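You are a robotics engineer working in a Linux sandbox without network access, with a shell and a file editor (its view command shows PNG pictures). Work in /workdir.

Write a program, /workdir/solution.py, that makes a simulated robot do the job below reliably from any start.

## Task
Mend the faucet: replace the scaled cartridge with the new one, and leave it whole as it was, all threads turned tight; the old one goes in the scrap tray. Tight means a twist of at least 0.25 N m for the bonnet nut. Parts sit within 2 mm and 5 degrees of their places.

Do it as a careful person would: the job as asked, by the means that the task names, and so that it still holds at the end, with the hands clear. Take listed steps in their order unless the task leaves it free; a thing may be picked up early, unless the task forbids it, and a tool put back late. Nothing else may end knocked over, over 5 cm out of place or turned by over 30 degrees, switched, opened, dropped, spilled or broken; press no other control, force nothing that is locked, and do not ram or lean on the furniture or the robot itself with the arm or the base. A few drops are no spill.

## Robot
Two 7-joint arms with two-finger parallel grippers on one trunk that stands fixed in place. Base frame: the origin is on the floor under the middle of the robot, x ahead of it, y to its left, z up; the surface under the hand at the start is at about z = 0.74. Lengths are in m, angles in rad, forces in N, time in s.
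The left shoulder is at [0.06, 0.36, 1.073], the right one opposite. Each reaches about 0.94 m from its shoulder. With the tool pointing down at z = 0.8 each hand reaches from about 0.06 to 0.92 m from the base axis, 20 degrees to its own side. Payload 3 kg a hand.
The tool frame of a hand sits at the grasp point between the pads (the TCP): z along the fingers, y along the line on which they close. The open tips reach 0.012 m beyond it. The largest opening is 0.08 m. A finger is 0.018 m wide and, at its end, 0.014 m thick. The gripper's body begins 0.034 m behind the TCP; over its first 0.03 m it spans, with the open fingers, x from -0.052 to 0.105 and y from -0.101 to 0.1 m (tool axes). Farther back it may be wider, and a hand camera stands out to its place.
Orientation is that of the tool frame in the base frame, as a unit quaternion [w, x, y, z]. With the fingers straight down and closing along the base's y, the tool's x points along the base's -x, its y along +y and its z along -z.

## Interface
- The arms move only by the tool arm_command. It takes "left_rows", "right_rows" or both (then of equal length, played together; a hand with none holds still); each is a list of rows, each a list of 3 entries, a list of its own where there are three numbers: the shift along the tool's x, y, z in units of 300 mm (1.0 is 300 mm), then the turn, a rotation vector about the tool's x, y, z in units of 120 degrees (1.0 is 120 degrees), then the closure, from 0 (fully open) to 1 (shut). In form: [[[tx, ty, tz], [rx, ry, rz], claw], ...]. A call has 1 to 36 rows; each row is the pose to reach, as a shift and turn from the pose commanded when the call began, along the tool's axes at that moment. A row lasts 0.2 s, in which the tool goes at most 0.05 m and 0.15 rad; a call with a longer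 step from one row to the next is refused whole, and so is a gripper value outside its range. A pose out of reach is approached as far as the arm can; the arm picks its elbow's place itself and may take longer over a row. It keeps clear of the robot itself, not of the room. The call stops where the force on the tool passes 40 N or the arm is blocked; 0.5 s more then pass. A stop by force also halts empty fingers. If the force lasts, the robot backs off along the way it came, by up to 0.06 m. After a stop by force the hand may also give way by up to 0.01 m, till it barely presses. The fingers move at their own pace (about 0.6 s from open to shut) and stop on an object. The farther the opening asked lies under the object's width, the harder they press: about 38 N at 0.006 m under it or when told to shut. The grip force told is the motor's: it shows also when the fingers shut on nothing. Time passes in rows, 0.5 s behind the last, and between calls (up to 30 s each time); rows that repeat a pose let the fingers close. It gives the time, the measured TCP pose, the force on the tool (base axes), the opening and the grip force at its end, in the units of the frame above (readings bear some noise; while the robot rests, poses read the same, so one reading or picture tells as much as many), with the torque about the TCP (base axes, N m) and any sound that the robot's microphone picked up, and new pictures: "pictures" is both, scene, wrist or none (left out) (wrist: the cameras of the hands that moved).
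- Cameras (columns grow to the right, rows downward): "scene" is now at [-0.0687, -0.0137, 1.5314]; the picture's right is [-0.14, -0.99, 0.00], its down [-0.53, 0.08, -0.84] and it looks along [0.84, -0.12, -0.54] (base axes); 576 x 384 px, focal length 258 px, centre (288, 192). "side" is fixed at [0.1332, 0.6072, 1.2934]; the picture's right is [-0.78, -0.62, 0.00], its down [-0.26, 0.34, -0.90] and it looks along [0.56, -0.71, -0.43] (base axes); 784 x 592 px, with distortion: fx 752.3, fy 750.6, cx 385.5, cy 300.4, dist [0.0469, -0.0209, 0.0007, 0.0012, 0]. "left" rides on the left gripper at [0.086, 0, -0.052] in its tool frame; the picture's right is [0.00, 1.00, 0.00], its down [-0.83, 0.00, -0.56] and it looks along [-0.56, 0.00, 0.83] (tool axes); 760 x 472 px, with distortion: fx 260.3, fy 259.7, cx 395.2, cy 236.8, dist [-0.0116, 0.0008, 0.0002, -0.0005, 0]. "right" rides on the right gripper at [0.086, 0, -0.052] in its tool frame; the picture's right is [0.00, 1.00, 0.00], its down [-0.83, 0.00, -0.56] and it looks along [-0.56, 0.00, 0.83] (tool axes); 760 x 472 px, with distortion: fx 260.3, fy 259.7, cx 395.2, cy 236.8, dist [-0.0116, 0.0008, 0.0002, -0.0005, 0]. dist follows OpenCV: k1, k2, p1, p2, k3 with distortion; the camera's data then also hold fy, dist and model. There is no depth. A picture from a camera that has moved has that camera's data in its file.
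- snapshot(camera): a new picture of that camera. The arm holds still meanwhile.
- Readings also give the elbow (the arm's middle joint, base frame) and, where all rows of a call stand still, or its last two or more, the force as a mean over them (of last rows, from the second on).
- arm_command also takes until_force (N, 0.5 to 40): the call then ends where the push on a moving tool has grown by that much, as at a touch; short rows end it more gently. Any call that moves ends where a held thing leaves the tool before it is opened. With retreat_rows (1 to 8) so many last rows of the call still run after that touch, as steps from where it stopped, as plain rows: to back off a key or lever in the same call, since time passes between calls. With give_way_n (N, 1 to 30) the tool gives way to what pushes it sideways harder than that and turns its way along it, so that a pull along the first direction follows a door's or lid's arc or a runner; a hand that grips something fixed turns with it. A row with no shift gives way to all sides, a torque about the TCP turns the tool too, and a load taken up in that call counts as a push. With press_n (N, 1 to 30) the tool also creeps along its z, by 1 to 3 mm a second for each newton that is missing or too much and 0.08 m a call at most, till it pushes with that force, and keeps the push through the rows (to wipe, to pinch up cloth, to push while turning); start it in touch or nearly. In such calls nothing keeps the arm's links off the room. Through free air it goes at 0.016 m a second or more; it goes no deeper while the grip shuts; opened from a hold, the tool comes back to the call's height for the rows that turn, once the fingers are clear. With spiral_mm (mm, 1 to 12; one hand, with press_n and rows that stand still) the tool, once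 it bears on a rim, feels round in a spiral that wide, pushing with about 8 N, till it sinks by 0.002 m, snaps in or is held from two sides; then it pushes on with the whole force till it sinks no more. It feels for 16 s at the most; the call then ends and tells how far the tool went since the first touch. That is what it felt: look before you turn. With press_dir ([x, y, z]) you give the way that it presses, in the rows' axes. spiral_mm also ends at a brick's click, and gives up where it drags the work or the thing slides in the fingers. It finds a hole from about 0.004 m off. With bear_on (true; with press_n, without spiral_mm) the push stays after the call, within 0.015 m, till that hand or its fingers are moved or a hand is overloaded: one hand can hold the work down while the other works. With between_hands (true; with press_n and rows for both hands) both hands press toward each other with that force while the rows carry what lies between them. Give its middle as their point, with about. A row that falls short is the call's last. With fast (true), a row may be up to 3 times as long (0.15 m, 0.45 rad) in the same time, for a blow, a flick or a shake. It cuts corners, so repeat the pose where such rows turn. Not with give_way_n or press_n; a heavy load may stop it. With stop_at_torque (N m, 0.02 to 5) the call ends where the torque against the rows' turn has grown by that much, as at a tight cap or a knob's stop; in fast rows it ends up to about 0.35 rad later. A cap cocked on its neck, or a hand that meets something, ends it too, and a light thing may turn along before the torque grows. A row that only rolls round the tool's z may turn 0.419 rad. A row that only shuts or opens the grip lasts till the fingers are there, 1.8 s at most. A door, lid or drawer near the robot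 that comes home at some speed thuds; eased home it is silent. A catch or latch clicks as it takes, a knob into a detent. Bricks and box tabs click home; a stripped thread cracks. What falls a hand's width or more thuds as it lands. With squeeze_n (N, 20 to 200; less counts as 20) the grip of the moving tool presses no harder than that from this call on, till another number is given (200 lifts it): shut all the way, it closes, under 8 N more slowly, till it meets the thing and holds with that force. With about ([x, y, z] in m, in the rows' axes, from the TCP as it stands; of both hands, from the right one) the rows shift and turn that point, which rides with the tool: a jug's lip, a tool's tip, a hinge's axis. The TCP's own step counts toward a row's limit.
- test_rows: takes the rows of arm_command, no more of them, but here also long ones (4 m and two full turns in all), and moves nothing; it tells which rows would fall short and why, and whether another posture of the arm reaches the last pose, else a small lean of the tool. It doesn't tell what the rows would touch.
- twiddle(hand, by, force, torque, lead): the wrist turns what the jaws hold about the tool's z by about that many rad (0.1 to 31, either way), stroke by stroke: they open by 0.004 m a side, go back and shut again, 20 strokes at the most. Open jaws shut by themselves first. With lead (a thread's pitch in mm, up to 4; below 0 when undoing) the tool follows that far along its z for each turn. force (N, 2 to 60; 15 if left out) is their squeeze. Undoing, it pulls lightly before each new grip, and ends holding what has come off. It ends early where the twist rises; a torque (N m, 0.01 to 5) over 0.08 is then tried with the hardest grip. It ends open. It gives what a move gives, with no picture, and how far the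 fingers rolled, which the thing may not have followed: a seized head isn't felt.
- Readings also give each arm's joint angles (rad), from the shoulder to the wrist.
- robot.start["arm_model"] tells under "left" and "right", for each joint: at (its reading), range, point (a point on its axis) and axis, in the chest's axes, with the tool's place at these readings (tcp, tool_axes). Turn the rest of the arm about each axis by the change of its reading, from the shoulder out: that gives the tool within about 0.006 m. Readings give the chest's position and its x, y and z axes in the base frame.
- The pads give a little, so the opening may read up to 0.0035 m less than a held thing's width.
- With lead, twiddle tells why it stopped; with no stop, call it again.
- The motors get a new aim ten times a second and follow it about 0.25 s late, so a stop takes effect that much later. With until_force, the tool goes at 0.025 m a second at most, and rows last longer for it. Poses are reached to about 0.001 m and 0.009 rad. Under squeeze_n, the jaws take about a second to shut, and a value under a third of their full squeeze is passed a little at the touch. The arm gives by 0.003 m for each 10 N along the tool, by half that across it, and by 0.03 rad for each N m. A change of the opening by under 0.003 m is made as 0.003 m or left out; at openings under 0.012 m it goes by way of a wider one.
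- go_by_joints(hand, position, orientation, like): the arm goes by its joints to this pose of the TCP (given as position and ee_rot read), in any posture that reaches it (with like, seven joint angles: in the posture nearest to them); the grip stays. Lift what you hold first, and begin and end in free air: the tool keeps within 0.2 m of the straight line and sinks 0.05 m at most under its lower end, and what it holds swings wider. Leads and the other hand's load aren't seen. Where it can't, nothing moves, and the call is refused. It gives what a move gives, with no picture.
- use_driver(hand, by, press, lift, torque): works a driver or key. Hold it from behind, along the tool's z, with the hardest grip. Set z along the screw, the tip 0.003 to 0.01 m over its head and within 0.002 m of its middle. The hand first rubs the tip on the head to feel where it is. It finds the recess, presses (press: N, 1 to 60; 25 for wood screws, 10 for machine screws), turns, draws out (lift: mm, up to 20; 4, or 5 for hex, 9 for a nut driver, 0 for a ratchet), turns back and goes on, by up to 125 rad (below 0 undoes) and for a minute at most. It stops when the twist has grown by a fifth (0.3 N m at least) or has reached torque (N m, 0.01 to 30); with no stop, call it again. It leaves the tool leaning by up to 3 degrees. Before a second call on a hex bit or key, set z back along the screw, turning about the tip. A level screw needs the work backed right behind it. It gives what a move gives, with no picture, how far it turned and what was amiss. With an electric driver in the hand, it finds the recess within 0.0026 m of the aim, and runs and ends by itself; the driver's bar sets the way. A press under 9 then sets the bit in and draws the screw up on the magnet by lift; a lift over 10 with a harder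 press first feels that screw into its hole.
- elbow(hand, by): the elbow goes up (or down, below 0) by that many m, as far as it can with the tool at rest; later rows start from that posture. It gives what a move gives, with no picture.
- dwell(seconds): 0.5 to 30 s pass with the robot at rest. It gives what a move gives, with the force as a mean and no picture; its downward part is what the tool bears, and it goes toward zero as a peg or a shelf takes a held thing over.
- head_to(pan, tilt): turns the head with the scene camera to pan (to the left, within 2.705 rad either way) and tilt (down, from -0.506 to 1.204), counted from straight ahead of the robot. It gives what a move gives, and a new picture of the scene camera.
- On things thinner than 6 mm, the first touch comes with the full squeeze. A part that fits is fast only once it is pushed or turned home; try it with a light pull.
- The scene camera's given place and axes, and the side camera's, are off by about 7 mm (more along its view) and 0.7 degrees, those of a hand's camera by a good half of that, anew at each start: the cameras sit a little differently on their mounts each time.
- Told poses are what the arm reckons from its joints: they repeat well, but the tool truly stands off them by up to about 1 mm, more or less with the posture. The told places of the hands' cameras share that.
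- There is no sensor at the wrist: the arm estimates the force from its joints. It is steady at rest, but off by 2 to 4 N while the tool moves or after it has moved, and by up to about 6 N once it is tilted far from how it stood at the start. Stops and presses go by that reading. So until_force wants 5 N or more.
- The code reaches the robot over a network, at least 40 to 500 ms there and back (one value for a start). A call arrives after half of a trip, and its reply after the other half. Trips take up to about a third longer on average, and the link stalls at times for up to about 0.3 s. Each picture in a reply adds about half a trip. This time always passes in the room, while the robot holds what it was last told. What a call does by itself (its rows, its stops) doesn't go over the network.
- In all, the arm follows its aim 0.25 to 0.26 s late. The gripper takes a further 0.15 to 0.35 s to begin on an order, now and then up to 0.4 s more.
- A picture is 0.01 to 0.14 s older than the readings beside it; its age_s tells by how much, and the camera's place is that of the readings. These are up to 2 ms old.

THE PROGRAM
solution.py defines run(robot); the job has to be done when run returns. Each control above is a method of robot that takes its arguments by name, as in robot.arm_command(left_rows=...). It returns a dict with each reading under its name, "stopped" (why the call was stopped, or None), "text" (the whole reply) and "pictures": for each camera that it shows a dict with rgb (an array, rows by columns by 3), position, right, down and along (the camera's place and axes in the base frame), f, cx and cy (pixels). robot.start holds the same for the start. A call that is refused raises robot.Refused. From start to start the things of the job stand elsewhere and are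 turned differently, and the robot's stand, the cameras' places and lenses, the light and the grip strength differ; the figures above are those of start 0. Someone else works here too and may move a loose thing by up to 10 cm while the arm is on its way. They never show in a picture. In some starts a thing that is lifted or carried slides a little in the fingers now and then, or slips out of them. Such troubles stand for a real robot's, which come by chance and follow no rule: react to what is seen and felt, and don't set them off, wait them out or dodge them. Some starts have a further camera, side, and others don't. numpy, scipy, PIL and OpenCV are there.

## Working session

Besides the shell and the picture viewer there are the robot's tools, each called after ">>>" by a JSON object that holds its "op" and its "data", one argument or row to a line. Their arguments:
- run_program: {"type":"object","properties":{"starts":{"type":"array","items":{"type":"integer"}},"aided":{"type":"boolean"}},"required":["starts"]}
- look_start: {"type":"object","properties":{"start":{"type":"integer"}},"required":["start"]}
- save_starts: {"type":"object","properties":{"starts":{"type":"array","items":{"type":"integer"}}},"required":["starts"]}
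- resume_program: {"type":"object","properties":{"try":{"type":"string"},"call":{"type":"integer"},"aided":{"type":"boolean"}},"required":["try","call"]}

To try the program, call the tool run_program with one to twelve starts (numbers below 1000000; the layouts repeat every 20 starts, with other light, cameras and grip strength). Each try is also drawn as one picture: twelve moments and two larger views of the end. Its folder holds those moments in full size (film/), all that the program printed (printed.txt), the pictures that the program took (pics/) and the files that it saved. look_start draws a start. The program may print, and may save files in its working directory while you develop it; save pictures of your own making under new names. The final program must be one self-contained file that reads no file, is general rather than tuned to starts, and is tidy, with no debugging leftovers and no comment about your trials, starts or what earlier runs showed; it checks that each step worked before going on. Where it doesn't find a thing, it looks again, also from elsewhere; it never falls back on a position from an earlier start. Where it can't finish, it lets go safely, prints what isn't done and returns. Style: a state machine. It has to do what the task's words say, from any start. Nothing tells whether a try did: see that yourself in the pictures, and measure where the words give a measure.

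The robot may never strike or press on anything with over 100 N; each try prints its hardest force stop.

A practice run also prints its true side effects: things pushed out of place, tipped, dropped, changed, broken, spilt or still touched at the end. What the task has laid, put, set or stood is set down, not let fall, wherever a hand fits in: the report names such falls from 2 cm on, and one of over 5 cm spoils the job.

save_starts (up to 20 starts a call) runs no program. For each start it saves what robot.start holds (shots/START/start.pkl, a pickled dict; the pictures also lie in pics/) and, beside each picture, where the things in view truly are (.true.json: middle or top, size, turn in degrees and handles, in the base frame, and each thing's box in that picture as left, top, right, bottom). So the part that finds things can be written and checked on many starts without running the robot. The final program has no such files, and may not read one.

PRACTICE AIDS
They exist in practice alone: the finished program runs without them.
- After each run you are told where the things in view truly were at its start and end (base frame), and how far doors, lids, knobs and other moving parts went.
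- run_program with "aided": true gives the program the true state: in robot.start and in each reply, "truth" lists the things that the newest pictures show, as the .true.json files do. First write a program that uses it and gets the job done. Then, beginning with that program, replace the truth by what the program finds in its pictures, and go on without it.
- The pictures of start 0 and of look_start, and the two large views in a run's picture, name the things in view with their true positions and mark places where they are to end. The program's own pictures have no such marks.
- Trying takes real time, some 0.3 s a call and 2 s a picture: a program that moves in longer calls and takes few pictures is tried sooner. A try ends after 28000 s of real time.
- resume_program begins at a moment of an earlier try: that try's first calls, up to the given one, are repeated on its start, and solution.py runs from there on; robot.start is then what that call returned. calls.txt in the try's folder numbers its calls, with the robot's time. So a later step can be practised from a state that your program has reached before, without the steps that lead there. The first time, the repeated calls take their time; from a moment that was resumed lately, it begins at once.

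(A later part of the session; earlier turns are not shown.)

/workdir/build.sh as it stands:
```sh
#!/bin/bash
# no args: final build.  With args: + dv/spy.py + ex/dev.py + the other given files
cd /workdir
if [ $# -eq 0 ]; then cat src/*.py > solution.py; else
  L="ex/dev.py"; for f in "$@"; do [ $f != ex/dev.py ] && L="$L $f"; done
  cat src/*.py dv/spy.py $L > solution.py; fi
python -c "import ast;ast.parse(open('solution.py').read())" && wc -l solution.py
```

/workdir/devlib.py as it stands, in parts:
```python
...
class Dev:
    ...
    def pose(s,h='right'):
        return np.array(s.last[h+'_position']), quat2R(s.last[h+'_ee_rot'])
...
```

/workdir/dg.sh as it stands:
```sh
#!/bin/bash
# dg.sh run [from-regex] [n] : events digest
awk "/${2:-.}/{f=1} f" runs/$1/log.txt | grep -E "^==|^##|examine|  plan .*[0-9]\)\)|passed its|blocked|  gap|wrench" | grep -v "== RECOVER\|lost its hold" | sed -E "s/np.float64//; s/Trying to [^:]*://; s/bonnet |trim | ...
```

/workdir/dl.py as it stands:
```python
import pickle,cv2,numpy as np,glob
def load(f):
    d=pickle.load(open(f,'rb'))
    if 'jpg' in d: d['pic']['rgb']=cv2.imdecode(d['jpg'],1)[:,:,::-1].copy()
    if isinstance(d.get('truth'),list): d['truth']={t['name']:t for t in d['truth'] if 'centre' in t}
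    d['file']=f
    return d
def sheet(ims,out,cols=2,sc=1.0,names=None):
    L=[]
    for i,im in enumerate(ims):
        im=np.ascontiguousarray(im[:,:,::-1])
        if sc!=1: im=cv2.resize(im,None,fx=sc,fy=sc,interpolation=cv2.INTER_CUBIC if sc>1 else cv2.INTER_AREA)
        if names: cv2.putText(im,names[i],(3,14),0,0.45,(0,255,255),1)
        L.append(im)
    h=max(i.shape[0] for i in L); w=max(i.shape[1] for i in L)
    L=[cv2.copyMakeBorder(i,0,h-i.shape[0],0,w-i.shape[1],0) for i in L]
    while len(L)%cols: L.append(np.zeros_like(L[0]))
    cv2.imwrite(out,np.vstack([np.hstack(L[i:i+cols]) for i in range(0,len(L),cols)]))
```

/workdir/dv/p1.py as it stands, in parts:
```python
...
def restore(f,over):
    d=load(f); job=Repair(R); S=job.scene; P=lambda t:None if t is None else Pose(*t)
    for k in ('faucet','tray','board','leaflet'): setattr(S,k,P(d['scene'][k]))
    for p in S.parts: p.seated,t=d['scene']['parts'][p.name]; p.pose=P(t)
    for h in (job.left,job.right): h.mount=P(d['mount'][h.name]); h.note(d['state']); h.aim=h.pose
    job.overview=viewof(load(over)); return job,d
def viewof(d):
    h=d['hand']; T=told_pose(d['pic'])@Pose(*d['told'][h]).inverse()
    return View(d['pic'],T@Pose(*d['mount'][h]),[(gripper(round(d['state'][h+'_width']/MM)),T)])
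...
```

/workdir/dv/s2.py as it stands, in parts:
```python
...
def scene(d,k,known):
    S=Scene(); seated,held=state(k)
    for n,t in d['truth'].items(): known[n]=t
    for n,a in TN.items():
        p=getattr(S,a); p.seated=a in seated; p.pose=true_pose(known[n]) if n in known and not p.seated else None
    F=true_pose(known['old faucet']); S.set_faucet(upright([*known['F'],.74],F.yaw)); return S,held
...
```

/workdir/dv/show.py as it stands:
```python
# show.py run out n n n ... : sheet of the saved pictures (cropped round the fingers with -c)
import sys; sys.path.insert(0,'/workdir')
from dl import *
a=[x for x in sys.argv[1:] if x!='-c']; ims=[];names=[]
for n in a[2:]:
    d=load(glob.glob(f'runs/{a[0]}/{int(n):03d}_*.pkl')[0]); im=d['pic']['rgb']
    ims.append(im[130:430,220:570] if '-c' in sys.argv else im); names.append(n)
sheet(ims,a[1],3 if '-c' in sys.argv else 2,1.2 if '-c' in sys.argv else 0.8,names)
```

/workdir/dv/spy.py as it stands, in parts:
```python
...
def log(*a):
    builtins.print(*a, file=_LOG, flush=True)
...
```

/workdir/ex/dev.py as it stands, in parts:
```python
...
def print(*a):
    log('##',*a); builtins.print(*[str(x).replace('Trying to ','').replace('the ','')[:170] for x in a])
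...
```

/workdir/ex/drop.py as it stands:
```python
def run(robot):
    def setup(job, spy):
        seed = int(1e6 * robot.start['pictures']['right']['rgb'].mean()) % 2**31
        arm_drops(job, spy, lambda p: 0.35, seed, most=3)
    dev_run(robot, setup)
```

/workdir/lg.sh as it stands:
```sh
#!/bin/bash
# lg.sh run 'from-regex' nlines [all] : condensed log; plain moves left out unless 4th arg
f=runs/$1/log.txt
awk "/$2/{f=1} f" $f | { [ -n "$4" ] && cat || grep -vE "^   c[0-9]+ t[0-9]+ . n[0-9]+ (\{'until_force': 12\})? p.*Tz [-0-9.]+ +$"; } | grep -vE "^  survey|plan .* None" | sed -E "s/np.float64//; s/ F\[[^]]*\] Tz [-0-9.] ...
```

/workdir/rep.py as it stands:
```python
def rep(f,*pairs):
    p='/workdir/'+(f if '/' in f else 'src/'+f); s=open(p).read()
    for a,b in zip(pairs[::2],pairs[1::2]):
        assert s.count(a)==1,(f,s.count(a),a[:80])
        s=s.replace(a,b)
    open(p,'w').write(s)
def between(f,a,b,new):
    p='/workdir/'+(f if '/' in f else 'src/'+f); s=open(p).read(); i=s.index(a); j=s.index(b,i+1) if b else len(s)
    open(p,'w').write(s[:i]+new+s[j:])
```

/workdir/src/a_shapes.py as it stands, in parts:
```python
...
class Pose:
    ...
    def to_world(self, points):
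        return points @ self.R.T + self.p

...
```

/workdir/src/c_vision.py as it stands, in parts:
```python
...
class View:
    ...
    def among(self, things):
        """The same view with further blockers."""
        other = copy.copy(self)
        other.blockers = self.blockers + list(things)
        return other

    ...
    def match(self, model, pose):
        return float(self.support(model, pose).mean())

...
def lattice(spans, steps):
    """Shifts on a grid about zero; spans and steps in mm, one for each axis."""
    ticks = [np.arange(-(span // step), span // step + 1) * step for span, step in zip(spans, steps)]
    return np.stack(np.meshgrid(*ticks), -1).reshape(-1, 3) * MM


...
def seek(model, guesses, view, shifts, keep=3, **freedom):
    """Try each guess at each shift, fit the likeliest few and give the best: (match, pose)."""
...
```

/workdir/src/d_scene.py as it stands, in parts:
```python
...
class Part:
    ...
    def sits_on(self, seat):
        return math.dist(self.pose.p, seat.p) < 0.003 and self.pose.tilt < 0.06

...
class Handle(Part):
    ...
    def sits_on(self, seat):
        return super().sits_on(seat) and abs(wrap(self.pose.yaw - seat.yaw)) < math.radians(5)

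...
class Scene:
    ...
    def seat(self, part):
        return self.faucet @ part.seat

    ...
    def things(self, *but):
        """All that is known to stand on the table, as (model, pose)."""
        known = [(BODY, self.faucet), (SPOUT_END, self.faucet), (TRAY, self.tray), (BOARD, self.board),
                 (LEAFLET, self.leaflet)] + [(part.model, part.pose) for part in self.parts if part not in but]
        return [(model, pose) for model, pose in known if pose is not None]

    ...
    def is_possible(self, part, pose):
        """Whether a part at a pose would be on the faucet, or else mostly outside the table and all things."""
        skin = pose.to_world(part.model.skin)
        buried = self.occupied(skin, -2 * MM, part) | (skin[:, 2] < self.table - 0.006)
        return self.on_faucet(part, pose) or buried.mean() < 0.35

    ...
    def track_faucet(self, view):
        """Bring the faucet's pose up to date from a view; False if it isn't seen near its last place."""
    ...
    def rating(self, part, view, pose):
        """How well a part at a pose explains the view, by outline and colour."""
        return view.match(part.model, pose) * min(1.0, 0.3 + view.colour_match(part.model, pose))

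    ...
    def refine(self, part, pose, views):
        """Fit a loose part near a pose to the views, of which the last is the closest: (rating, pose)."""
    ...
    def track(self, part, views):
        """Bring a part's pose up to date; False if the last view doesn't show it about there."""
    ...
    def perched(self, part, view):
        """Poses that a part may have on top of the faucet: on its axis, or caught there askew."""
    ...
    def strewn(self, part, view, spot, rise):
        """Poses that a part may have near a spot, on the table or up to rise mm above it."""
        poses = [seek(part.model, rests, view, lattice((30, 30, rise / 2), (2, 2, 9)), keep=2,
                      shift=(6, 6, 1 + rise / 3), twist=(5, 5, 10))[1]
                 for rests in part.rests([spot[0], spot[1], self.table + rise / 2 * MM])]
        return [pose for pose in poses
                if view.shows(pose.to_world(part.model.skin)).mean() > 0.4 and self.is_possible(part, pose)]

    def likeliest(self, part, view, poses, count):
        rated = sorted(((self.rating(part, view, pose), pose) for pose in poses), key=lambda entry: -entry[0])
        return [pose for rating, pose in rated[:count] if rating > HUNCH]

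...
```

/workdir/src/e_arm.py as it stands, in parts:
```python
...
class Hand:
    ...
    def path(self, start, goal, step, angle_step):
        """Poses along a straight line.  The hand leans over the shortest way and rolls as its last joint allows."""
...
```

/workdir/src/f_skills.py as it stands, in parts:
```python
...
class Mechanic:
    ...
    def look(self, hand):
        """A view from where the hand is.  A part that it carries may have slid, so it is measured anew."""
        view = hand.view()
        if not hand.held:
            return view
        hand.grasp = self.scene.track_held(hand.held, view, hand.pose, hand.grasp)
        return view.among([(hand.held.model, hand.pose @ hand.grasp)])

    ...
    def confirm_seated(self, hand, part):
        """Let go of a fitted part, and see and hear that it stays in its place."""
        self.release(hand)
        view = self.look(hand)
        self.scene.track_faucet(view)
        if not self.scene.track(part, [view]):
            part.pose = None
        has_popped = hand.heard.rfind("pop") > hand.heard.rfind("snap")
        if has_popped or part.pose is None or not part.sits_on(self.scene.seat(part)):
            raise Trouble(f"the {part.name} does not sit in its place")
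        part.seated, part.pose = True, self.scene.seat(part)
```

```bash
cd /workdir && awk '/c515 /{f=1} f' runs/048_start106/log.txt | sed -E 's/j567 \[[^]]*\]//' | grep -v survey | cut -c1-160 | head -52 | grep -vE "until_force': 12|plan"
```

```text
   c515 t1181 r n10 {'press_n': 20} p[0.6837, -0.0498, 0.8909]  w 0.0421 F[-7.8, -5.1, 18.8] Tz 0.1  
   c516 t1184 r n10 {'press_n': 30} p[0.683, -0.0502, 0.8897]  w 0.0421 F[-7.5, -4.3, 26.9] Tz 0.08 snap 
   c517 t1187 r n10 {'press_n': 15} p[0.683, -0.0502, 0.8896]  w 0.0421 F[-4.7, -3.3, 15.0] Tz 0.09  
   c518 t1190 r n10 {'press_n': 5} p[0.683, -0.0502, 0.8896]  w 0.0421 F[-0.7, -1.1, 4.5] Tz 0.08  
   c519 t1193 r n2  p[0.683, -0.0502, 0.8896]  w 0.066 F[1.4, 0.4, -1.1] Tz 0.09  
   c520 t1194 r n3  p[0.6829, -0.0503, 0.9122]  w 0.066 F[-1.1, -1.3, -2.4] Tz -0.01  
   c521 t1196 r n2  p[0.683, -0.0501, 0.9366]  w 0.066 F[0.4, -0.9, -3.0] Tz 0.04  
   c522 t1198 r n2  p[0.683, -0.0501, 0.9365]  w 0.0801 F[0.3, -0.8, -2.9] Tz 0.04  
   c523 pic 111 right 
  faucet True m 0.68 [684.0 -48.8 736.3] yaw 90 tilt 0 ERR [2.0 0.7 -3.7] yaw 0.2 tilt 0.0 true 0
  refine handle r 0.62 [683.2 -48.4 876.5] yaw 91 tilt 0 ERR [1.2 0.6 1.5] yaw 1.0 tilt 0.0 true 0
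## Trying to press the handle on: the handle does not sit in its place
== RECOVER t 1197.6
   c524 t1206 r n0 {'seconds': 6} p[0.6829, -0.0501, 0.9365]  w 0.0801 F[0.3, -0.8, -2.9] Tz 0.04  
== PRESS_HANDLE t 1206.2
   c525 t1210 r n15  p[0.6832, -0.0493, 0.94]  w 0.0801 F[-0.4, -0.2, -1.4] Tz 0.11  
   c526 t1213 r n7  p[0.6832, -0.048, 0.9407]  w 0.0801 F[-0.4, -0.7, -1.4] Tz 0.04  
   c527 pic 112 right 
  refine handle r 0.70 [682.9 -48.3 874.5] yaw 90 tilt 0 ERR [0.9 0.7 -0.5] yaw -0.3 tilt 0.0 true 0
   c528 t1216 r n2  p[0.6833, -0.048, 0.9408]  w 0.066 F[-0.3, -0.8, -1.6] Tz 0.05  
   c531 pic 113 right 
  refine handle r 0.74 [683.3 -48.9 876.0] yaw 89 tilt 0 ERR [1.3 0.1 1.0] yaw -0.8 tilt 0.0 true 0
   c533 t1225 r n2  p[0.6822, -0.049, 0.8903]  w 0.0421 F[-3.2, -1.7, -1.3] Tz 0.2  
   c534 t1229 r n13  p[0.6825, -0.0492, 0.9017]  w 0.0421 F[-1.2, 1.0, -2.1] Tz -0.02 pop 
   c536 pic 114 right 
  held handle m 0.69 [-1.0 -0.0 14.8] lean -0.4 shift [-0.9 0.0 0.5] rot 1 ERR [0.4 0.3 0.2] yaw -1.0 tilt 0.6 true 0
   c537 t1233 r n1  p[0.6836, -0.0497, 0.9214]  w 0.0421 F[0.5, 0.3, -3.9] Tz 0.03  
   c538 pic 115 right 
  held handle m 0.71 [-1.2 -0.0 14.9] lean -0.1 shift [-0.2 0.0 0.1] rot 1 ERR [1.0 1.0 1.1] yaw -1.6 tilt 0.7 true 1
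  faucet True m 0.65 [683.3 -49.1 739.1] yaw 90 tilt 0 ERR [1.3 0.4 -0.9] yaw 0.5 tilt 0.0 true 0
   c539 t1236 r n1  p[0.6835, -0.051, 0.916]  w 0.0421 F[1.2, 1.2, -1.7] Tz 0.1  
   c540 t1237 r n3 {'until_force': 6} p[0.6836, -0.0501, 0.9109]  w 0.0421 F[-1.0, 1.6, -2.0] Tz 0.08  
   c541 pic 116 right 
  held handle m 0.71 [-1.1 -0.0 14.9] lean -0.4 shift [0.1 -0.0 0.0] rot 1 ERR [1.5 0.6 0.2] yaw -1.1 tilt 0.2 true 0
  faucet True m 0.65 [683.3 -49.4 740.0] yaw 90 tilt 0 ERR [1.3 0.1 -0.0] yaw 0.3 tilt 0.0 true 0
  gap 21.2
   c542 t1240 r n1  p[0.684, -0.05, 0.9097]  w 0.0421 F[-1.1, 2.3, -0.6] Tz 0.01  
   c543 t1243 r n12 {'until_force': 6} p[0.6829, -0.0491, 0.8916]  w 0.0421 F[-1.5, 2.3, -1.7] Tz 0.14  stopped in row 11 (right hand): the force on the tool ch
   c544 pic 117 right 
  held handle m 0.71 [-1.2 -0.0 15.0] lean -0.4 shift [-0.1 0.0 0.0] rot 0 ERR [0.5 0.8 0.8] yaw -1.7 tilt 0.0 true 0
  faucet True m 0.70 [683.3 -49.4 740.1] yaw 90 tilt 0 ERR [1.3 0.1 0.1] yaw 0.3 tilt 0.0 true 0
  gap 1.7
   c545 t1248 r n10 {'press_n': 20} p[0.6833, -0.0491, 0.8912]  w 0.0421 F[-8.2, -0.7, 18.5] Tz 0.15  
   c546 t1251 r n10 {'press_n': 30} p[0.6826, -0.049, 0.8905]  w 0.0421 F[-14.8, -3.9, 31.3] Tz 0.08 snap 
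   c547 t1254 r n10 {'press_n': 15} p[0.6826, -0.049, 0.8904]  w 0.0421 F[-10.0, 0.0, 14.2] Tz 0.17  
   c548 t1257 r n10 {'press_n': 5} p[0.6826, -0.049, 0.8904]  w 0.0421 F[-8.1, 1.5, 6.0] Tz 0.18  
```

```bash
cd /workdir && python - <<'E'
from rep import *
rep('f_skills.py', '''        view = self.look(hand)
        self.scene.track_faucet(view)
        if not self.scene.track(part, [view]):
            part.pose = None
        has_popped = hand.heard.rfind("pop") > hand.heard.rfind("snap")
        if has_popped or part.pose is None or not part.sits_on(self.scene.seat(part)):
''', '''        view, former_seat = self.look(hand), self.scene.seat(part)
        self.scene.track_faucet(view)
        if not self.scene.track(part, [view]):
            part.pose = None
        has_popped = hand.heard.rfind("pop") > hand.heard.rfind("snap")
        if has_popped or part.pose is None or not any(map(part.sits_on, (former_seat, self.scene.seat(part)))):
''')
E
./build.sh ex/drop.py; rm -rf runs/02[0-6]_*/film runs/01*/film; df -h /workdir | tail -1
```

```text
2006 solution.py
/dev/vda        252G  9.9G   72G  13% /
```

>>> {"op": "run_program", "data": {
  "starts": [108,109,110,111,112,113,114,115,116,117,118,119],
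  "aided": true
}}

```text
start 108: the program ran to its end; ended at 1307 s after 612 calls; force stops 0; side effects: none; picture: runs/049_start108/film.png
truly, at the start (base frame, m): new cartridge middle [0.706, -0.274, 0.785], turned 96.0 degrees; trim dome middle [0.682, -0.049, 0.852], turned -90.0 degrees; faucet handle middle [0.682, -0.023, 0.891], turned -90.0 degrees; scrap tray top [0.688, 0.299, 0.744], turned -90.0 degrees; scrap tray middle [0.688, 0.299, 0.755], turned -90.0 degrees; faucet parts board middle [0.702, -0.275, 0.746], turned -90.0 degrees; old faucet middle [0.682, 0.0, 0.797], turned -90.0 degrees
truly, at the end (base frame, m): new cartridge middle [0.681, -0.049, 0.858], turned -91.0 degrees; trim dome middle [0.682, -0.049, 0.852], turned -170.0 degrees; faucet handle middle [0.682, -0.023, 0.891], turned -89.0 degrees; scaled cartridge middle [0.686, 0.301, 0.777], turned -60.0 degrees; scrap tray top [0.688, 0.299, 0.744], turned -90.0 degrees
pull trim dome off: right hand lost its hold
unscrew bonnet nut: right hand lost its hold
put scaled cartridge in scrap tray: left hand lost its hold
The faucet is mended.
[t 1307 calls 609 pics 147 cpu 338]

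start 109: the program ran to its end; ended at 1309 s after 635 calls; force stops 0; side effects: none; picture: runs/049_start109/film.png
truly, at the start (base frame, m): new cartridge middle [0.836, -0.174, 0.785], turned 86.0 degrees; trim dome middle [0.732, 0.001, 0.852], turned -90.0 degrees; faucet handle middle [0.732, 0.027, 0.891], turned -90.0 degrees; scrap tray top [0.766, 0.29, 0.744], turned -67.0 degrees; faucet parts board middle [0.742, -0.252, 0.746], turned -98.0 degrees
truly, at the end (base frame, m): new cartridge middle [0.731, 0.001, 0.858], turned -90.0 degrees; trim dome middle [0.732, 0.001, 0.852], turned 22.0 degrees; faucet handle middle [0.732, 0.027, 0.891], turned -89.0 degrees; scaled cartridge middle [0.769, 0.291, 0.777], turned -90.0 degrees; scrap tray top [0.766, 0.29, 0.744], turned -67.0 degrees
unscrew bonnet nut: right hand lost its hold
screw bonnet nut tight: bonnet nut can't be brought to its place
press trim dome on: right hand lost its hold
press trim dome on: left hand lost its hold
press trim dome on: right hand lost its hold
press handle on: right hand lost its hold
press handle on: right hand lost its hold
The faucet is mended.
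[t 1309 calls 632 pics 145 cpu 216]

start 110: the program ran to its end; ended at 1189 s after 507 calls; force stops 0; side effects: none; picture: runs/049_start110/film.png
truly, at the start (base frame, m): new cartridge middle [0.583, -0.307, 0.785], turned 179.0 degrees; trim dome middle [0.632, -0.049, 0.852], turned -90.0 degrees; faucet handle middle [0.632, -0.023, 0.891], turned -90.0 degrees; scrap tray top [0.645, 0.254, 0.744], turned -92.0 degrees; scrap tray middle [0.645, 0.254, 0.755], turned -92.0 degrees; faucet parts board middle [0.634, -0.289, 0.746], turned -100.0 degrees; old faucet middle [0.632, 0.0, 0.797], turned -90.0 degrees
truly, at the end (base frame, m): new cartridge middle [0.631, -0.049, 0.858], turned -90.0 degrees; trim dome middle [0.632, -0.049, 0.852], turned -2.0 degrees; faucet handle middle [0.631, -0.023, 0.891], turned -89.0 degrees; scaled cartridge middle [0.643, 0.255, 0.777], turned -90.0 degrees; scrap tray top [0.645, 0.255, 0.744], turned -92.0 degrees
pull trim dome off: right hand lost its hold
screw bonnet nut tight: right hand lost its hold
The faucet is mended.
[t 1188 calls 505 pics 109 cpu 203]

start 111: the program ran to its end; ended at 911 s after 287 calls; force stops 0; side effects: none; picture: runs/049_start111/film.png
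truly, at the start (base frame, m): new cartridge middle [0.622, -0.188, 0.785], turned 13.0 degrees; trim dome middle [0.682, -0.049, 0.852], turned -90.0 degrees; faucet handle middle [0.682, -0.023, 0.891], turned -90.0 degrees; scrap tray top [0.672, 0.267, 0.744], turned -108.0 degrees; faucet parts board middle [0.679, -0.299, 0.746], turned -102.0 degrees; old faucet middle [0.682, 0.0, 0.797], turned -90.0 degrees; scrap tray middle [0.672, 0.267, 0.755], turned -108.0 degrees; faucet leaflet middle [0.958, -0.168, 0.873], turned -91.0 degrees
truly, at the end (base frame, m): new cartridge middle [0.68, -0.049, 0.858], turned -91.0 degrees; bonnet nut middle [0.589, 0.032, 0.753], turned 160.0 degrees; trim dome middle [0.481, 0.072, 0.768], turned 3.0 degrees; faucet handle middle [0.513, -0.029, 0.756], turned -78.0 degrees; scaled cartridge middle [0.672, 0.272, 0.777], turned -90.0 degrees; scrap tray top [0.673, 0.269, 0.744], turned -108.0 degrees; old faucet middle [0.682, 0.0, 0.797], turned -90.0 degrees; scrap tray middle [0.673, 0.269, 0.755], turned -108.0 degrees; faucet parts board middle [0.679, -0.299, 0.746], turned -102.0 degrees; faucet leaflet middle [0.958, -0.168, 0.873], turned -91.0 degrees
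pull trim dome off: right hand lost its hold
put new cartridge in: right hand lost its hold
screw bonnet nut tight: right hand lost its hold
screw bonnet nut tight: there is no way to take bonnet nut
screw bonnet nut tight: there is no way to take bonnet nut
screw bonnet nut tight: there is no way to take bonnet nut
screw bonnet nut tight: there is no way to take bonnet nut
screw bonnet nut tight: there is no way to take bonnet nut
screw bonnet nut tight: there is no way to take bonnet nut
n.py", line 1799, in run
    state = self.actions[state]() or STEPS[STEPS.index(state) + 1]
            ~~~~~~~~~~~~~~~~~~~^^
  File "solution.py", line 1976, in g
    log('==',st.name,'t',spy.last['t']); spy.tag=st.name.lower(); return f()
                                                                         ~^^
  File "solution.py", line 1868, in recover
    self.robot.dwell(seconds=6)       # whatever has fallen comes to rest
    ~~~~~~~~~~~~~~~~^^^^^^^^^^^
  File "solution.py", line 1902, in f
    if s.calls > 1100 or _time.process_time() > 900: raise RuntimeError('DEV GUARD')
                                                     ^^^^^^^^^^^^^^^^^^^^^^^^^^^^^^^
RuntimeError: DEV GUARD

[t 911 calls 284 pics 64 cpu 1004]

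start 112: the program ran to its end; ended at 863 s after 486 calls; force stops 1, the hardest at 40 N; side effects: none; picture: runs/049_start112/film.png
truly, at the start (base frame, m): new cartridge middle [0.803, -0.242, 0.785], turned 120.0 degrees; trim dome middle [0.732, -0.049, 0.852], turned -90.0 degrees; faucet handle middle [0.732, -0.023, 0.891], turned -90.0 degrees; scrap tray top [0.729, 0.224, 0.744], turned -85.0 degrees; faucet parts board middle [0.742, -0.274, 0.746], turned -93.0 degrees; old faucet middle [0.732, 0.0, 0.797], turned -90.0 degrees; scrap tray middle [0.729, 0.224, 0.755], turned -85.0 degrees
truly, at the end (base frame, m): new cartridge middle [0.73, -0.049, 0.858], turned -90.0 degrees; trim dome middle [0.732, -0.049, 0.852], turned -4.0 degrees; faucet handle middle [0.731, -0.023, 0.891], turned -89.0 degrees; scaled cartridge middle [0.728, 0.225, 0.777], turned -120.0 degrees; scrap tray top [0.729, 0.224, 0.744], turned -85.0 degrees
pull handle off: right hand lost its hold
pull trim dome off: right hand lost its hold
pull trim dome off: right hand lost its hold
pull trim dome off: right hand lost its hold
put new cartridge in: right hand lost its hold
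press trim dome on: right hand lost its hold
The faucet is mended.
[t 863 calls 483 pics 100 cpu 141]

start 113: the program ran to its end; ended at 830 s after 441 calls; force stops 0; side effects: none; picture: runs/049_start113/film.png
truly, at the start (base frame, m): new cartridge middle [0.702, -0.403, 0.785], turned -32.0 degrees; trim dome middle [0.632, -0.099, 0.852], turned -90.0 degrees; faucet handle middle [0.632, -0.073, 0.891], turned -90.0 degrees; scrap tray top [0.674, 0.229, 0.744], turned -64.0 degrees; faucet parts board middle [0.65, -0.309, 0.746], turned -88.0 degrees; old faucet middle [0.632, -0.05, 0.797], turned -90.0 degrees
truly, at the end (base frame, m): new cartridge middle [0.631, -0.099, 0.858], turned -90.0 degrees; trim dome middle [0.632, -0.099, 0.852], turned 2.0 degrees; faucet handle middle [0.632, -0.073, 0.891], turned -89.0 degrees; scaled cartridge middle [0.672, 0.229, 0.777], turned -90.0 degrees; scrap tray top [0.674, 0.229, 0.744], turned -64.0 degrees
pull trim dome off: right hand lost its hold
put new cartridge in: right hand lost its hold
put new cartridge in: right hand lost its hold
The faucet is mended.
[t 830 calls 438 pics 96 cpu 157]

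start 114: the program ran to its end; ended at 1050 s after 524 calls; force stops 0; side effects: none; picture: runs/049_start114/film.png
truly, at the start (base frame, m): new cartridge middle [0.736, -0.269, 0.785], turned -141.0 degrees; trim dome middle [0.632, -0.049, 0.852], turned -90.0 degrees; faucet handle middle [0.632, -0.023, 0.891], turned -90.0 degrees; scrap tray top [0.639, 0.255, 0.744], turned -95.0 degrees; scrap tray middle [0.639, 0.255, 0.755], turned -95.0 degrees; old faucet middle [0.632, 0.0, 0.797], turned -90.0 degrees; faucet parts board middle [0.655, -0.308, 0.746], turned -75.0 degrees
truly, at the end (base frame, m): new cartridge middle [0.63, -0.049, 0.858], turned -89.0 degrees; trim dome middle [0.632, -0.049, 0.852], turned -92.0 degrees; faucet handle middle [0.631, -0.023, 0.891], turned -89.0 degrees; scaled cartridge middle [0.638, 0.258, 0.777], turned -90.0 degrees; scrap tray top [0.639, 0.255, 0.744], turned -95.0 degrees
unscrew bonnet nut: right hand lost its hold
screw bonnet nut tight: right hand lost its hold
screw bonnet nut tight: bonnet nut does not stay in its place
screw bonnet nut tight: bonnet nut does not stay in its place
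The faucet is mended.
[t 1050 calls 522 pics 113 cpu 146]

start 115: the program ran to its end; ended at 1412 s after 574 calls; force stops 0; side effects: none; picture: runs/049_start115/film.png
truly, at the start (base frame, m): new cartridge middle [0.668, -0.241, 0.785], turned 172.0 degrees; trim dome middle [0.732, -0.049, 0.852], turned -90.0 degrees; faucet handle middle [0.732, -0.023, 0.891], turned -90.0 degrees; scrap tray top [0.772, 0.248, 0.744], turned -114.0 degrees; faucet parts board middle [0.716, -0.302, 0.746], turned -114.0 degrees
truly, at the end (base frame, m): new cartridge middle [0.731, -0.049, 0.858], turned -91.0 degrees; trim dome middle [0.732, -0.049, 0.852], turned -90.0 degrees; faucet handle middle [0.732, -0.023, 0.891], turned -89.0 degrees; scaled cartridge middle [0.776, 0.25, 0.777], turned -90.0 degrees; scrap tray top [0.772, 0.248, 0.744], turned -114.0 degrees
pull handle off: right hand lost its hold
unscrew bonnet nut: right hand lost its hold
press handle on: right hand lost its hold
The faucet is mended.
[t 1412 calls 571 pics 128 cpu 319]

start 116: the program ran to its end; ended at 946 s after 483 calls; force stops 0; side effects: none; picture: runs/049_start116/film.png
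truly, at the start (base frame, m): new cartridge middle [0.591, -0.142, 0.785], turned -138.0 degrees; trim dome middle [0.632, 0.051, 0.852], turned -90.0 degrees; faucet handle middle [0.632, 0.077, 0.891], turned -90.0 degrees; scaled cartridge middle [0.631, 0.051, 0.858], turned -90.0 degrees; scrap tray top [0.707, 0.386, 0.744], turned -51.0 degrees; scrap tray middle [0.707, 0.386, 0.755], turned -51.0 degrees; faucet parts board middle [0.664, -0.196, 0.746], turned -98.0 degrees
truly, at the end (base frame, m): new cartridge middle [0.631, 0.051, 0.858], turned -90.0 degrees; trim dome middle [0.632, 0.051, 0.852], turned -6.0 degrees; faucet handle middle [0.632, 0.077, 0.891], turned -91.0 degrees; scaled cartridge middle [0.704, 0.388, 0.777], turned -90.0 degrees; scrap tray top [0.707, 0.386, 0.744], turned -51.0 degrees
pull trim dome off: right hand lost its hold
unscrew bonnet nut: right hand lost its hold
screw bonnet nut tight: right hand lost its hold
press trim dome on: right hand lost its hold
The faucet is mended.
[t 946 calls 480 pics 106 cpu 171]

start 117: the program ran to its end; ended at 871 s after 476 calls; force stops 0; side effects: none; picture: runs/049_start117/film.png
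truly, at the start (base frame, m): new cartridge middle [0.646, -0.259, 0.785], turned -40.0 degrees; trim dome middle [0.632, -0.049, 0.852], turned -90.0 degrees; faucet handle middle [0.632, -0.023, 0.891], turned -90.0 degrees; scrap tray top [0.623, 0.272, 0.744], turned -106.0 degrees; scrap tray middle [0.623, 0.272, 0.755], turned -106.0 degrees; faucet parts board middle [0.661, -0.277, 0.746], turned -90.0 degrees; old faucet middle [0.632, 0.0, 0.797], turned -90.0 degrees
truly, at the end (base frame, m): new cartridge middle [0.631, -0.049, 0.858], turned -90.0 degrees; trim dome middle [0.632, -0.049, 0.852], turned -2.0 degrees; faucet handle middle [0.632, -0.023, 0.891], turned -89.0 degrees; scaled cartridge middle [0.624, 0.271, 0.777], turned -90.0 degrees; scrap tray top [0.623, 0.272, 0.744], turned -106.0 degrees
screw bonnet nut tight: right hand lost its hold
screw bonnet nut tight: right hand lost its hold
press trim dome on: right hand lost its hold
The faucet is mended.
[t 871 calls 473 pics 102 cpu 137]

start 118: the program ran to its end; ended at 1070 s after 514 calls; force stops 0; side effects: none; picture: runs/049_start118/film.png
truly, at the start (base frame, m): new cartridge middle [0.855, -0.384, 0.768], turned 89.0 degrees; trim dome middle [0.682, -0.099, 0.852], turned -90.0 degrees; faucet handle middle [0.682, -0.073, 0.891], turned -90.0 degrees; scrap tray top [0.704, 0.237, 0.744], turned -105.0 degrees; faucet parts board middle [0.683, -0.375, 0.746], turned -79.0 degrees
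truly, at the end (base frame, m): new cartridge middle [0.681, -0.099, 0.858], turned -90.0 degrees; trim dome middle [0.682, -0.099, 0.852], turned 0.0 degrees; faucet handle middle [0.682, -0.073, 0.891], turned -90.0 degrees; scaled cartridge middle [0.702, 0.238, 0.777], turned -90.0 degrees; scrap tray top [0.704, 0.237, 0.744], turned -105.0 degrees
pull trim dome off: right hand lost its hold
put new cartridge in: right hand lost its hold
put new cartridge in: right hand lost its hold
The faucet is mended.
[t 1070 calls 511 pics 116 cpu 171]

start 119: the program ran to its end; ended at 1961 s after 552 calls; force stops 0; side effects: none; picture: runs/049_start119/film.png
truly, at the start (base frame, m): new cartridge middle [0.674, -0.266, 0.785], turned 7.0 degrees; trim dome middle [0.732, -0.049, 0.852], turned -90.0 degrees; faucet handle middle [0.732, -0.023, 0.891], turned -90.0 degrees; scrap tray top [0.812, 0.279, 0.744], turned -107.0 degrees; faucet parts board middle [0.739, -0.297, 0.746], turned -91.0 degrees; old faucet middle [0.732, 0.0, 0.797], turned -90.0 degrees; scrap tray middle [0.812, 0.279, 0.755], turned -107.0 degrees
truly, at the end (base frame, m): new cartridge middle [0.674, -0.266, 0.785], turned 7.0 degrees; trim dome middle [0.732, -0.049, 0.852], turned -90.0 degrees; faucet handle middle [0.59, -0.012, 0.756], turned -94.0 degrees; scaled cartridge middle [0.731, -0.049, 0.858], turned -90.0 degrees; scrap tray top [0.812, 0.279, 0.744], turned -107.0 degrees; old faucet middle [0.732, 0.0, 0.797], turned -90.0 degrees
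pull handle off: right hand lost its hold
pull handle off: handle is not to be found
pull handle off: handle is not to be found
pull handle off: handle is not to be found
pull handle off: handle is not to be found
", line 1316, in travel
    self.route(hand, goal)
    ~~~~~~~~~~^^^^^^^^^^^^
  File "solution.py", line 1302, in route
    hand.move(end, CARRY_STEP if hand.held else FREE_STEP)
    ~~~~~~~~~^^^^^^^^^^^^^^^^^^^^^^^^^^^^^^^^^^^^^^^^^^^^^
  File "solution.py", line 1207, in move
    stopped = self.play(self.path(self.aim, goal, step, 0.13), **options)
  File "solution.py", line 1184, in play
    reply = self.robot.arm_command(**self.rows(poses[:count]), **options)
  File "solution.py", line 1902, in f
    if s.calls > 1100 or _time.process_time() > 900: raise RuntimeError('DEV GUARD')
                                                     ^^^^^^^^^^^^^^^^^^^^^^^^^^^^^^^
RuntimeError: DEV GUARD

[t 1960 calls 551 pics 168 cpu 904]
```

```bash
cd /workdir; ./lg.sh 049_start119 'EMULATED|left the tool|lost its' 34 | cut -c1-175; python dv/show.py 049_start119 v/a.png 11 12 13
```

```text
## EMULATED DROP handle [0.578, -0.0513, 0.8069]
   c29 t79 r n8  p[0.578, -0.0513, 0.8069] j567 [-0.433, 0.6, -0.756] w 0.0  EMULATED: the held thing left the tool
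## Trying to pull the handle off: the right hand lost its hold
== RECOVER t 80.9
   c35 t94 r n0 {'seconds': 6} p[0.5785, -0.0521, 0.857] j567 [-0.367, 0.681, -0.799] w 0.0799  
== PULL_HANDLE t 93.7
#12  faucet True m 0.59 [725.3 -51.1 740.4] yaw 91 tilt 0 ERR [-6.7 -1.6 0.4] yaw 1.3 tilt 0.0 true 0
  candidates handle ['[583.4 -40.2 741.7] yaw 86 tilt 1', '[739.4 -57.6 882.6] yaw 104 tilt 22', '[885.8 580.1 774.6] yaw -82 tilt 157', '[929.0 624.3
#14  refine handle r 0.67 [587.8 -41.1 741.4] yaw 87 tilt 0 ERR [-0.4 -3.1 1.4] yaw 0.8 tilt 0.0 true 0
  refine handle r 0.66 [587.7 -41.2 741.5] yaw 87 tilt 0 ERR [-0.5 -3.2 1.5] yaw 0.9 tilt 0.0 true 0
  refine handle r 0.67 [587.7 -41.2 741.5] yaw 87 tilt 0 ERR [-0.5 -3.2 1.5] yaw 0.9 tilt 0.0 true 0
  refine handle r 0.42 [582.7 -55.8 768.6] yaw 83 tilt 161 ERR [-5.5 -17.8 28.6] yaw -2.6 tilt 161.0 true 0
  refine handle r 0.66 [587.7 -41.1 741.4] yaw 87 tilt 0 ERR [-0.4 -3.2 1.4] yaw 0.8 tilt 0.0 true 0
  refine handle r 0.67 [587.7 -41.1 741.4] yaw 87 tilt 0 ERR [-0.4 -3.2 1.4] yaw 0.9 tilt 0.0 true 0
  refine handle r 0.37 [580.6 -50.4 774.8] yaw 74 tilt 177 ERR [-7.6 -12.5 34.8] yaw -12.4 tilt 177.3 true 0
  examine handle None None 8.3s
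#16  refine handle r 0.47 [721.8 -61.6 875.4] yaw 91 tilt 26 ERR [133.6 -23.6 135.4] yaw 5.4 tilt 26.3 true 0
  refine handle r 0.41 [729.8 -62.9 869.8] yaw 91 tilt 23 ERR [141.6 -24.9 129.8] yaw 5.2 tilt 23.4 true 0
  refine handle r 0.47 [734.8 -46.1 860.3] yaw 85 tilt 5 ERR [146.6 -8.2 120.3] yaw -0.7 tilt 4.9 true 0
  refine handle r 0.42 [724.0 -66.7 878.5] yaw 89 tilt 5 ERR [135.8 -28.8 138.5] yaw 3.1 tilt 5.1 true 0
  refine handle r 0.49 [723.5 -72.0 887.0] yaw 89 tilt 4 ERR [135.3 -34.0 147.0] yaw 3.3 tilt 3.8 true 0
  refine handle r 0.39 [729.4 -62.8 880.4] yaw 85 tilt 9 ERR [141.2 -24.9 140.4] yaw -1.5 tilt 8.6 true 0
  refine handle r 0.52 [719.7 -50.2 867.2] yaw 89 tilt 21 ERR [131.5 -12.3 127.2] yaw 2.9 tilt 20.7 true 0
  examine handle None None 7.4s
#17  faucet True m 0.66 [729.0 -50.6 740.4] yaw 91 tilt 0 ERR [-3.0 -1.1 0.4] yaw 0.8 tilt 0.0 true 0
  candidates handle ['[585.8 -38.9 742.7] yaw 87 tilt 2', '[727.4 -43.6 871.7] yaw -117 tilt 4', '[501.2 106.8 766.2] yaw 89 tilt 97', '[957.8 -8.2 76
#19  refine handle r 0.24 [506.9 96.4 765.3] yaw 90 tilt 97 ERR [-81.3 134.3 25.3] yaw 4.4 tilt 96.9 true 0
  examine handle None None 6.7s
## unwind [-0.033, 0.756, 0.953, 1.885, -0.771, 0.927, -0.138]
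   c61 t198 r n0 {'hand': 'right', 'position': [0.46, -0.6, 1.08], 'orientation': [(0.0), np.float64(0.0), np.float64(1.0), np.float64(0.0)], 'like': 
#20  faucet True m 0.65 [727.6 -50.6 740.4] yaw 90 tilt 0 ERR [-4.4 -1.1 0.4] yaw 0.0 tilt 0.0 true 0
  candidates handle ['[583.3 -39.9 742.4] yaw 87 tilt 2', '[717.4 -67.5 873.6] yaw 91 tilt 2', '[851.1 241.6 763.2] yaw 72 tilt 86'] 5.0s
#22  refine handle r 0.12 [854.8 235.2 774.0] yaw 70 tilt 93 ERR [266.6 273.1 34.0] yaw -15.7 tilt 93.2 true 0
  examine handle None None 6.8s
```

View /workdir/v/a.png

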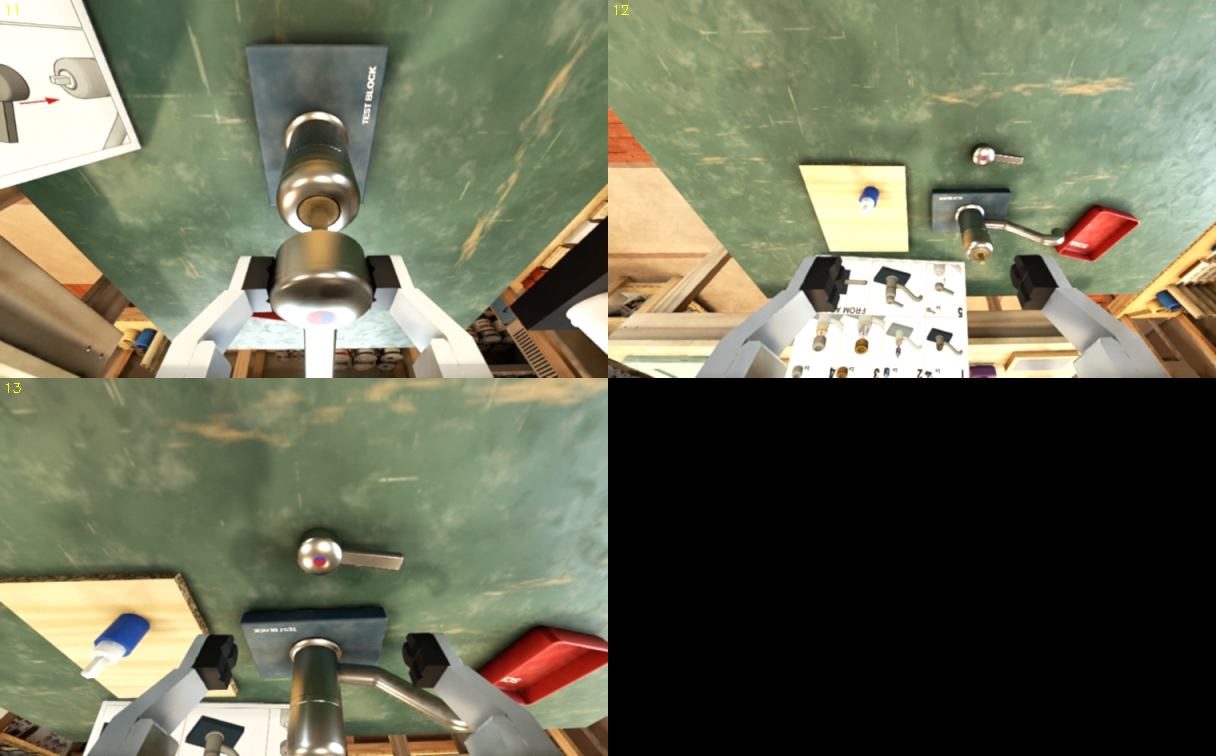

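```bash
cd /workdir && grep -E "mount|faucet True|FIND|held|examine" runs/049_start119/log.txt | head -14 | cut -c1-150; grep -h "mount right" runs/049*/log.txt; cat > /tmp/t2.py <<'E'
import sys; sys.path.insert(0,'/workdir')
from dv.p1 import *
run='049_start119'; F=lambda n:glob.glob(f'runs/{run}/{int(n):03d}_*')[0]
job,d=restore(F(14),F(7)); S=job.scene; part=S.handle; g=part.pose; part.pose=None
for n in (13,14):
    d=load(F(n)); v=viewof(d); r,p=S.refine(part,g,[v]); print(n,round(r,2),p.p*1000,math.degrees(p.yaw),d['truth']['faucet handle']['centre'],'cam',v.camera.pose.p)
E
OMP_NUM_THREADS=1 python /tmp/t2.py; python dv/show.py 049_start119 v/a.png 3 4 5 6
```

```text
  mount left [87.5 -1.8 -51.9] 2
  mount right [84.1 -1.7 -48.9] 2
  FIND faucet True [728.4 -50.3 737.4] yaw 91 tilt 0 ERR [-3.6 -0.8 -2.6] yaw 1.1 tilt 0.0 true 0 5.2s
  faucet True m 0.63 [728.5 -50.3 737.4] yaw 91 tilt 0 ERR [-3.5 -0.8 -2.6] yaw 1.1 tilt 0.0 true 0
  examine new cartridge [673.9 -264.8 750.2] yaw -82 tilt 0 ERR [0.1 -0.1 -1.8] yaw 1.2 tilt 0.0 true 0 8.1s
  faucet True m 0.68 [732.4 -49.0 739.7] yaw 90 tilt 0 ERR [0.4 0.5 -0.3] yaw 0.4 tilt 0.0 true 0
  faucet True m 0.67 [732.3 -48.7 740.4] yaw 90 tilt 0 ERR [0.3 0.8 0.4] yaw 0.4 tilt 0.0 true 0
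  held handle m 0.58 [-0.6 -0.0 15.4] lean -1.2 shift [-0.5 0.0 0.4] rot 1 ERR [0.1 0.8 -0.5] yaw -0.6 tilt 0.9 true 0
   c29 t79 r n8  p[0.578, -0.0513, 0.8069] j567 [-0.433, 0.6, -0.756] w 0.0 F[0.8, 0.0, -0.1] Tz -0.11  EMULATED: the held thing left the tool
  faucet True m 0.59 [725.3 -51.1 740.4] yaw 91 tilt 0 ERR [-6.7 -1.6 0.4] yaw 1.3 tilt 0.0 true 0
  examine handle None None 8.3s
  examine handle None None 7.4s
  faucet True m 0.66 [729.0 -50.6 740.4] yaw 91 tilt 0 ERR [-3.0 -1.1 0.4] yaw 0.8 tilt 0.0 true 0
  examine handle None None 6.7s
  mount right [84.4 1.6 -53.7] 2
  mount right [86.4 1.0 -54.4] 2
  mount right [86.2 -0.9 -56.3] 2
  mount right [87.8 0.8 -50.4] 2
  mount right [83.0 3.1 -48.4] 2
  mount right [91.2 -0.6 -51.3] 2
  mount right [78.5 -3.6 -43.4] 2
  mount right [86.3 0.7 -50.5] 2
  mount right [85.8 2.6 -52.3] 2
  mount right [88.0 -2.1 -55.7] 2
  mount right [84.9 5.3 -52.4] 2
  mount right [84.1 -1.7 -48.9] 2
13 0.66 [587.39 -38.3  738.64] 88.12554337533237 [0.59, -0.012, 0.756] cam [ 0.49 -0.04  0.92]
14 0.67 [587.89 -40.67 740.71] 86.88455429405703 [0.59, -0.012, 0.756] cam [ 0.52 -0.18  0.92]
```

View /workdir/v/a.png

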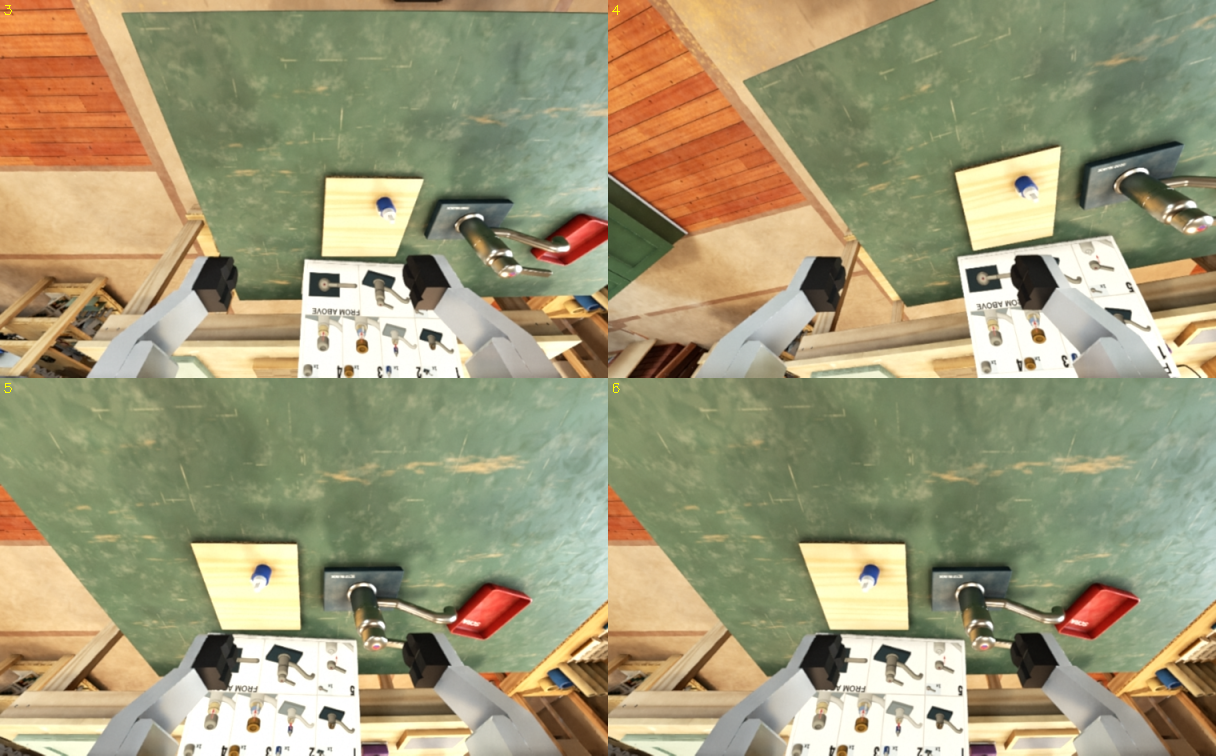

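```bash
cd /workdir && cat > dv/q7.py <<'E'
# evaluate identify on all stored examinations
import sys,re; sys.path.insert(0,'/workdir')
from dv.p1 import *
k=int(sys.argv[1]); cases=[]
for run in sorted(glob.glob('runs/04[0-9]_start*')):
    try: L=open(run+'/log.txt').read().split('\n')
    except: continue
    pics=[]; seen=collections.Counter()
    for l in L:
        m=re.match(r'   c\d+ pic (\d+)',l)
        if m: pics.append(int(m.group(1)))
        if l.startswith('  candidates') or l.startswith('=='): pics=[]
        m=re.match(r'  examine (new cartridge|scaled cartridge|bonnet nut|trim dome|handle) (None)?',l)
        if m:
            seen[m.group(1),m.group(2)]+=1
            if pics and seen[m.group(1),m.group(2)]<=(5 if m.group(2) else 1): cases.append((run,m.group(1),pics[-2:],m.group(2)))
            pics=[]
out=[]
for run,name,ns,was in cases[k::2]:
    F=lambda n:glob.glob(f'{run}/{int(n):03d}_*')[0]
    job,d=restore(F(ns[-1]),F(5)); S=job.scene; part=next(p for p in S.parts if p.name==name); guess=part.pose; part.pose=None
    if guess is None: continue
    views=[viewof(load(F(n))) for n in ns]; T=next((v for kk,v in d['truth'].items() if kk.endswith(name)),None)
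    guesses,middle=[guess],part.middle(guess); vs=[v.among(S.things(part)) for v in views]
    for v in vs:
        poses=S.perched(part,v) if middle[2]>S.table+0.07 else S.strewn(part,v,middle,18); guesses+=S.likeliest(part,v,poses,3)
    fitted=[S.refine(part,p,views)[1] for p in guesses]; fitted=[p for p in fitted if S.is_possible(part,p)]
    if not fitted: continue
    old=[min(S.rating(part,v,p) for v in vs) for p in fitted]
    new=[min(S.rating(part,v,seek(part.model,[p],v,lattice((4,4,0),(1,1,1)),shift=(1,1,1),twist=(1,1,1))[1]) for v in vs) for p in fitted]
    def err(p):
        if T is None: return (999,0)
        c=p.to_world((part.model.low+part.model.high)/2); return round(np.linalg.norm(c-T['centre'])*1000),round(math.degrees(p.tilt)-T['tilt'])
    i,j=np.argmax(old),np.argmax(new)
    print(run[5:],name.split()[-1],ns,len(views),'old %.2f'%old[i],*err(fitted[i]),'new %.2f'%new[j],*err(fitted[j]),flush=True)
E
export OMP_NUM_THREADS=1; nohup python dv/q7.py 0 > /tmp/q7a.txt 2>&1 &
export OMP_NUM_THREADS=1; nohup python dv/q7.py 1 > /tmp/q7b.txt 2>&1 &
cd /workdir; ./dg.sh 049_start111 'SCREW_NUT t' 60 | tail -22; grep -E "plan|shove" runs/049_start111/log.txt | tail -9 | cut -c1-120; ls runs/049_start111/*.pkl | tail -3
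```

```text
## EMULATED DROP nut [0.6077, -0.0626, 0.9184]
== SCREW_NUT t 623.9
  examine nut [592 -19 775] yaw 171 tilt 147 ERR mid [-0 -0 -1] tilt 147 true 146
## shove nut True
  examine nut [589 31 764] yaw -180 tilt 179 ERR mid [0 -0 -1] tilt 179 true 180
## shove nut False
##  there is no way to take the nut
== SCREW_NUT t 762.8
## shove nut False
##  there is no way to take the nut
== SCREW_NUT t 799.8
## shove nut False
##  there is no way to take the nut
== SCREW_NUT t 836.8
## shove nut False
##  there is no way to take the nut
== SCREW_NUT t 873.7
## shove nut False
##  there is no way to take the nut
== SCREW_NUT t 910.7
## shove nut False
##  there is no way to take the nut
## shove bonnet nut False 2s
  plan right bonnet nut None 0.7s
  plan right bonnet nut None 0.7s
  plan left bonnet nut None 0.7s
  plan right bonnet nut None 0.7s
  plan left bonnet nut None 0.7s
  plan right bonnet nut None 114.4s
  plan left bonnet nut None 11.3s
## shove bonnet nut False 3s
runs/049_start111/062_screw_nut.pkl
runs/049_start111/063_screw_nut.pkl
runs/049_start111/064_screw_nut.pkl
```

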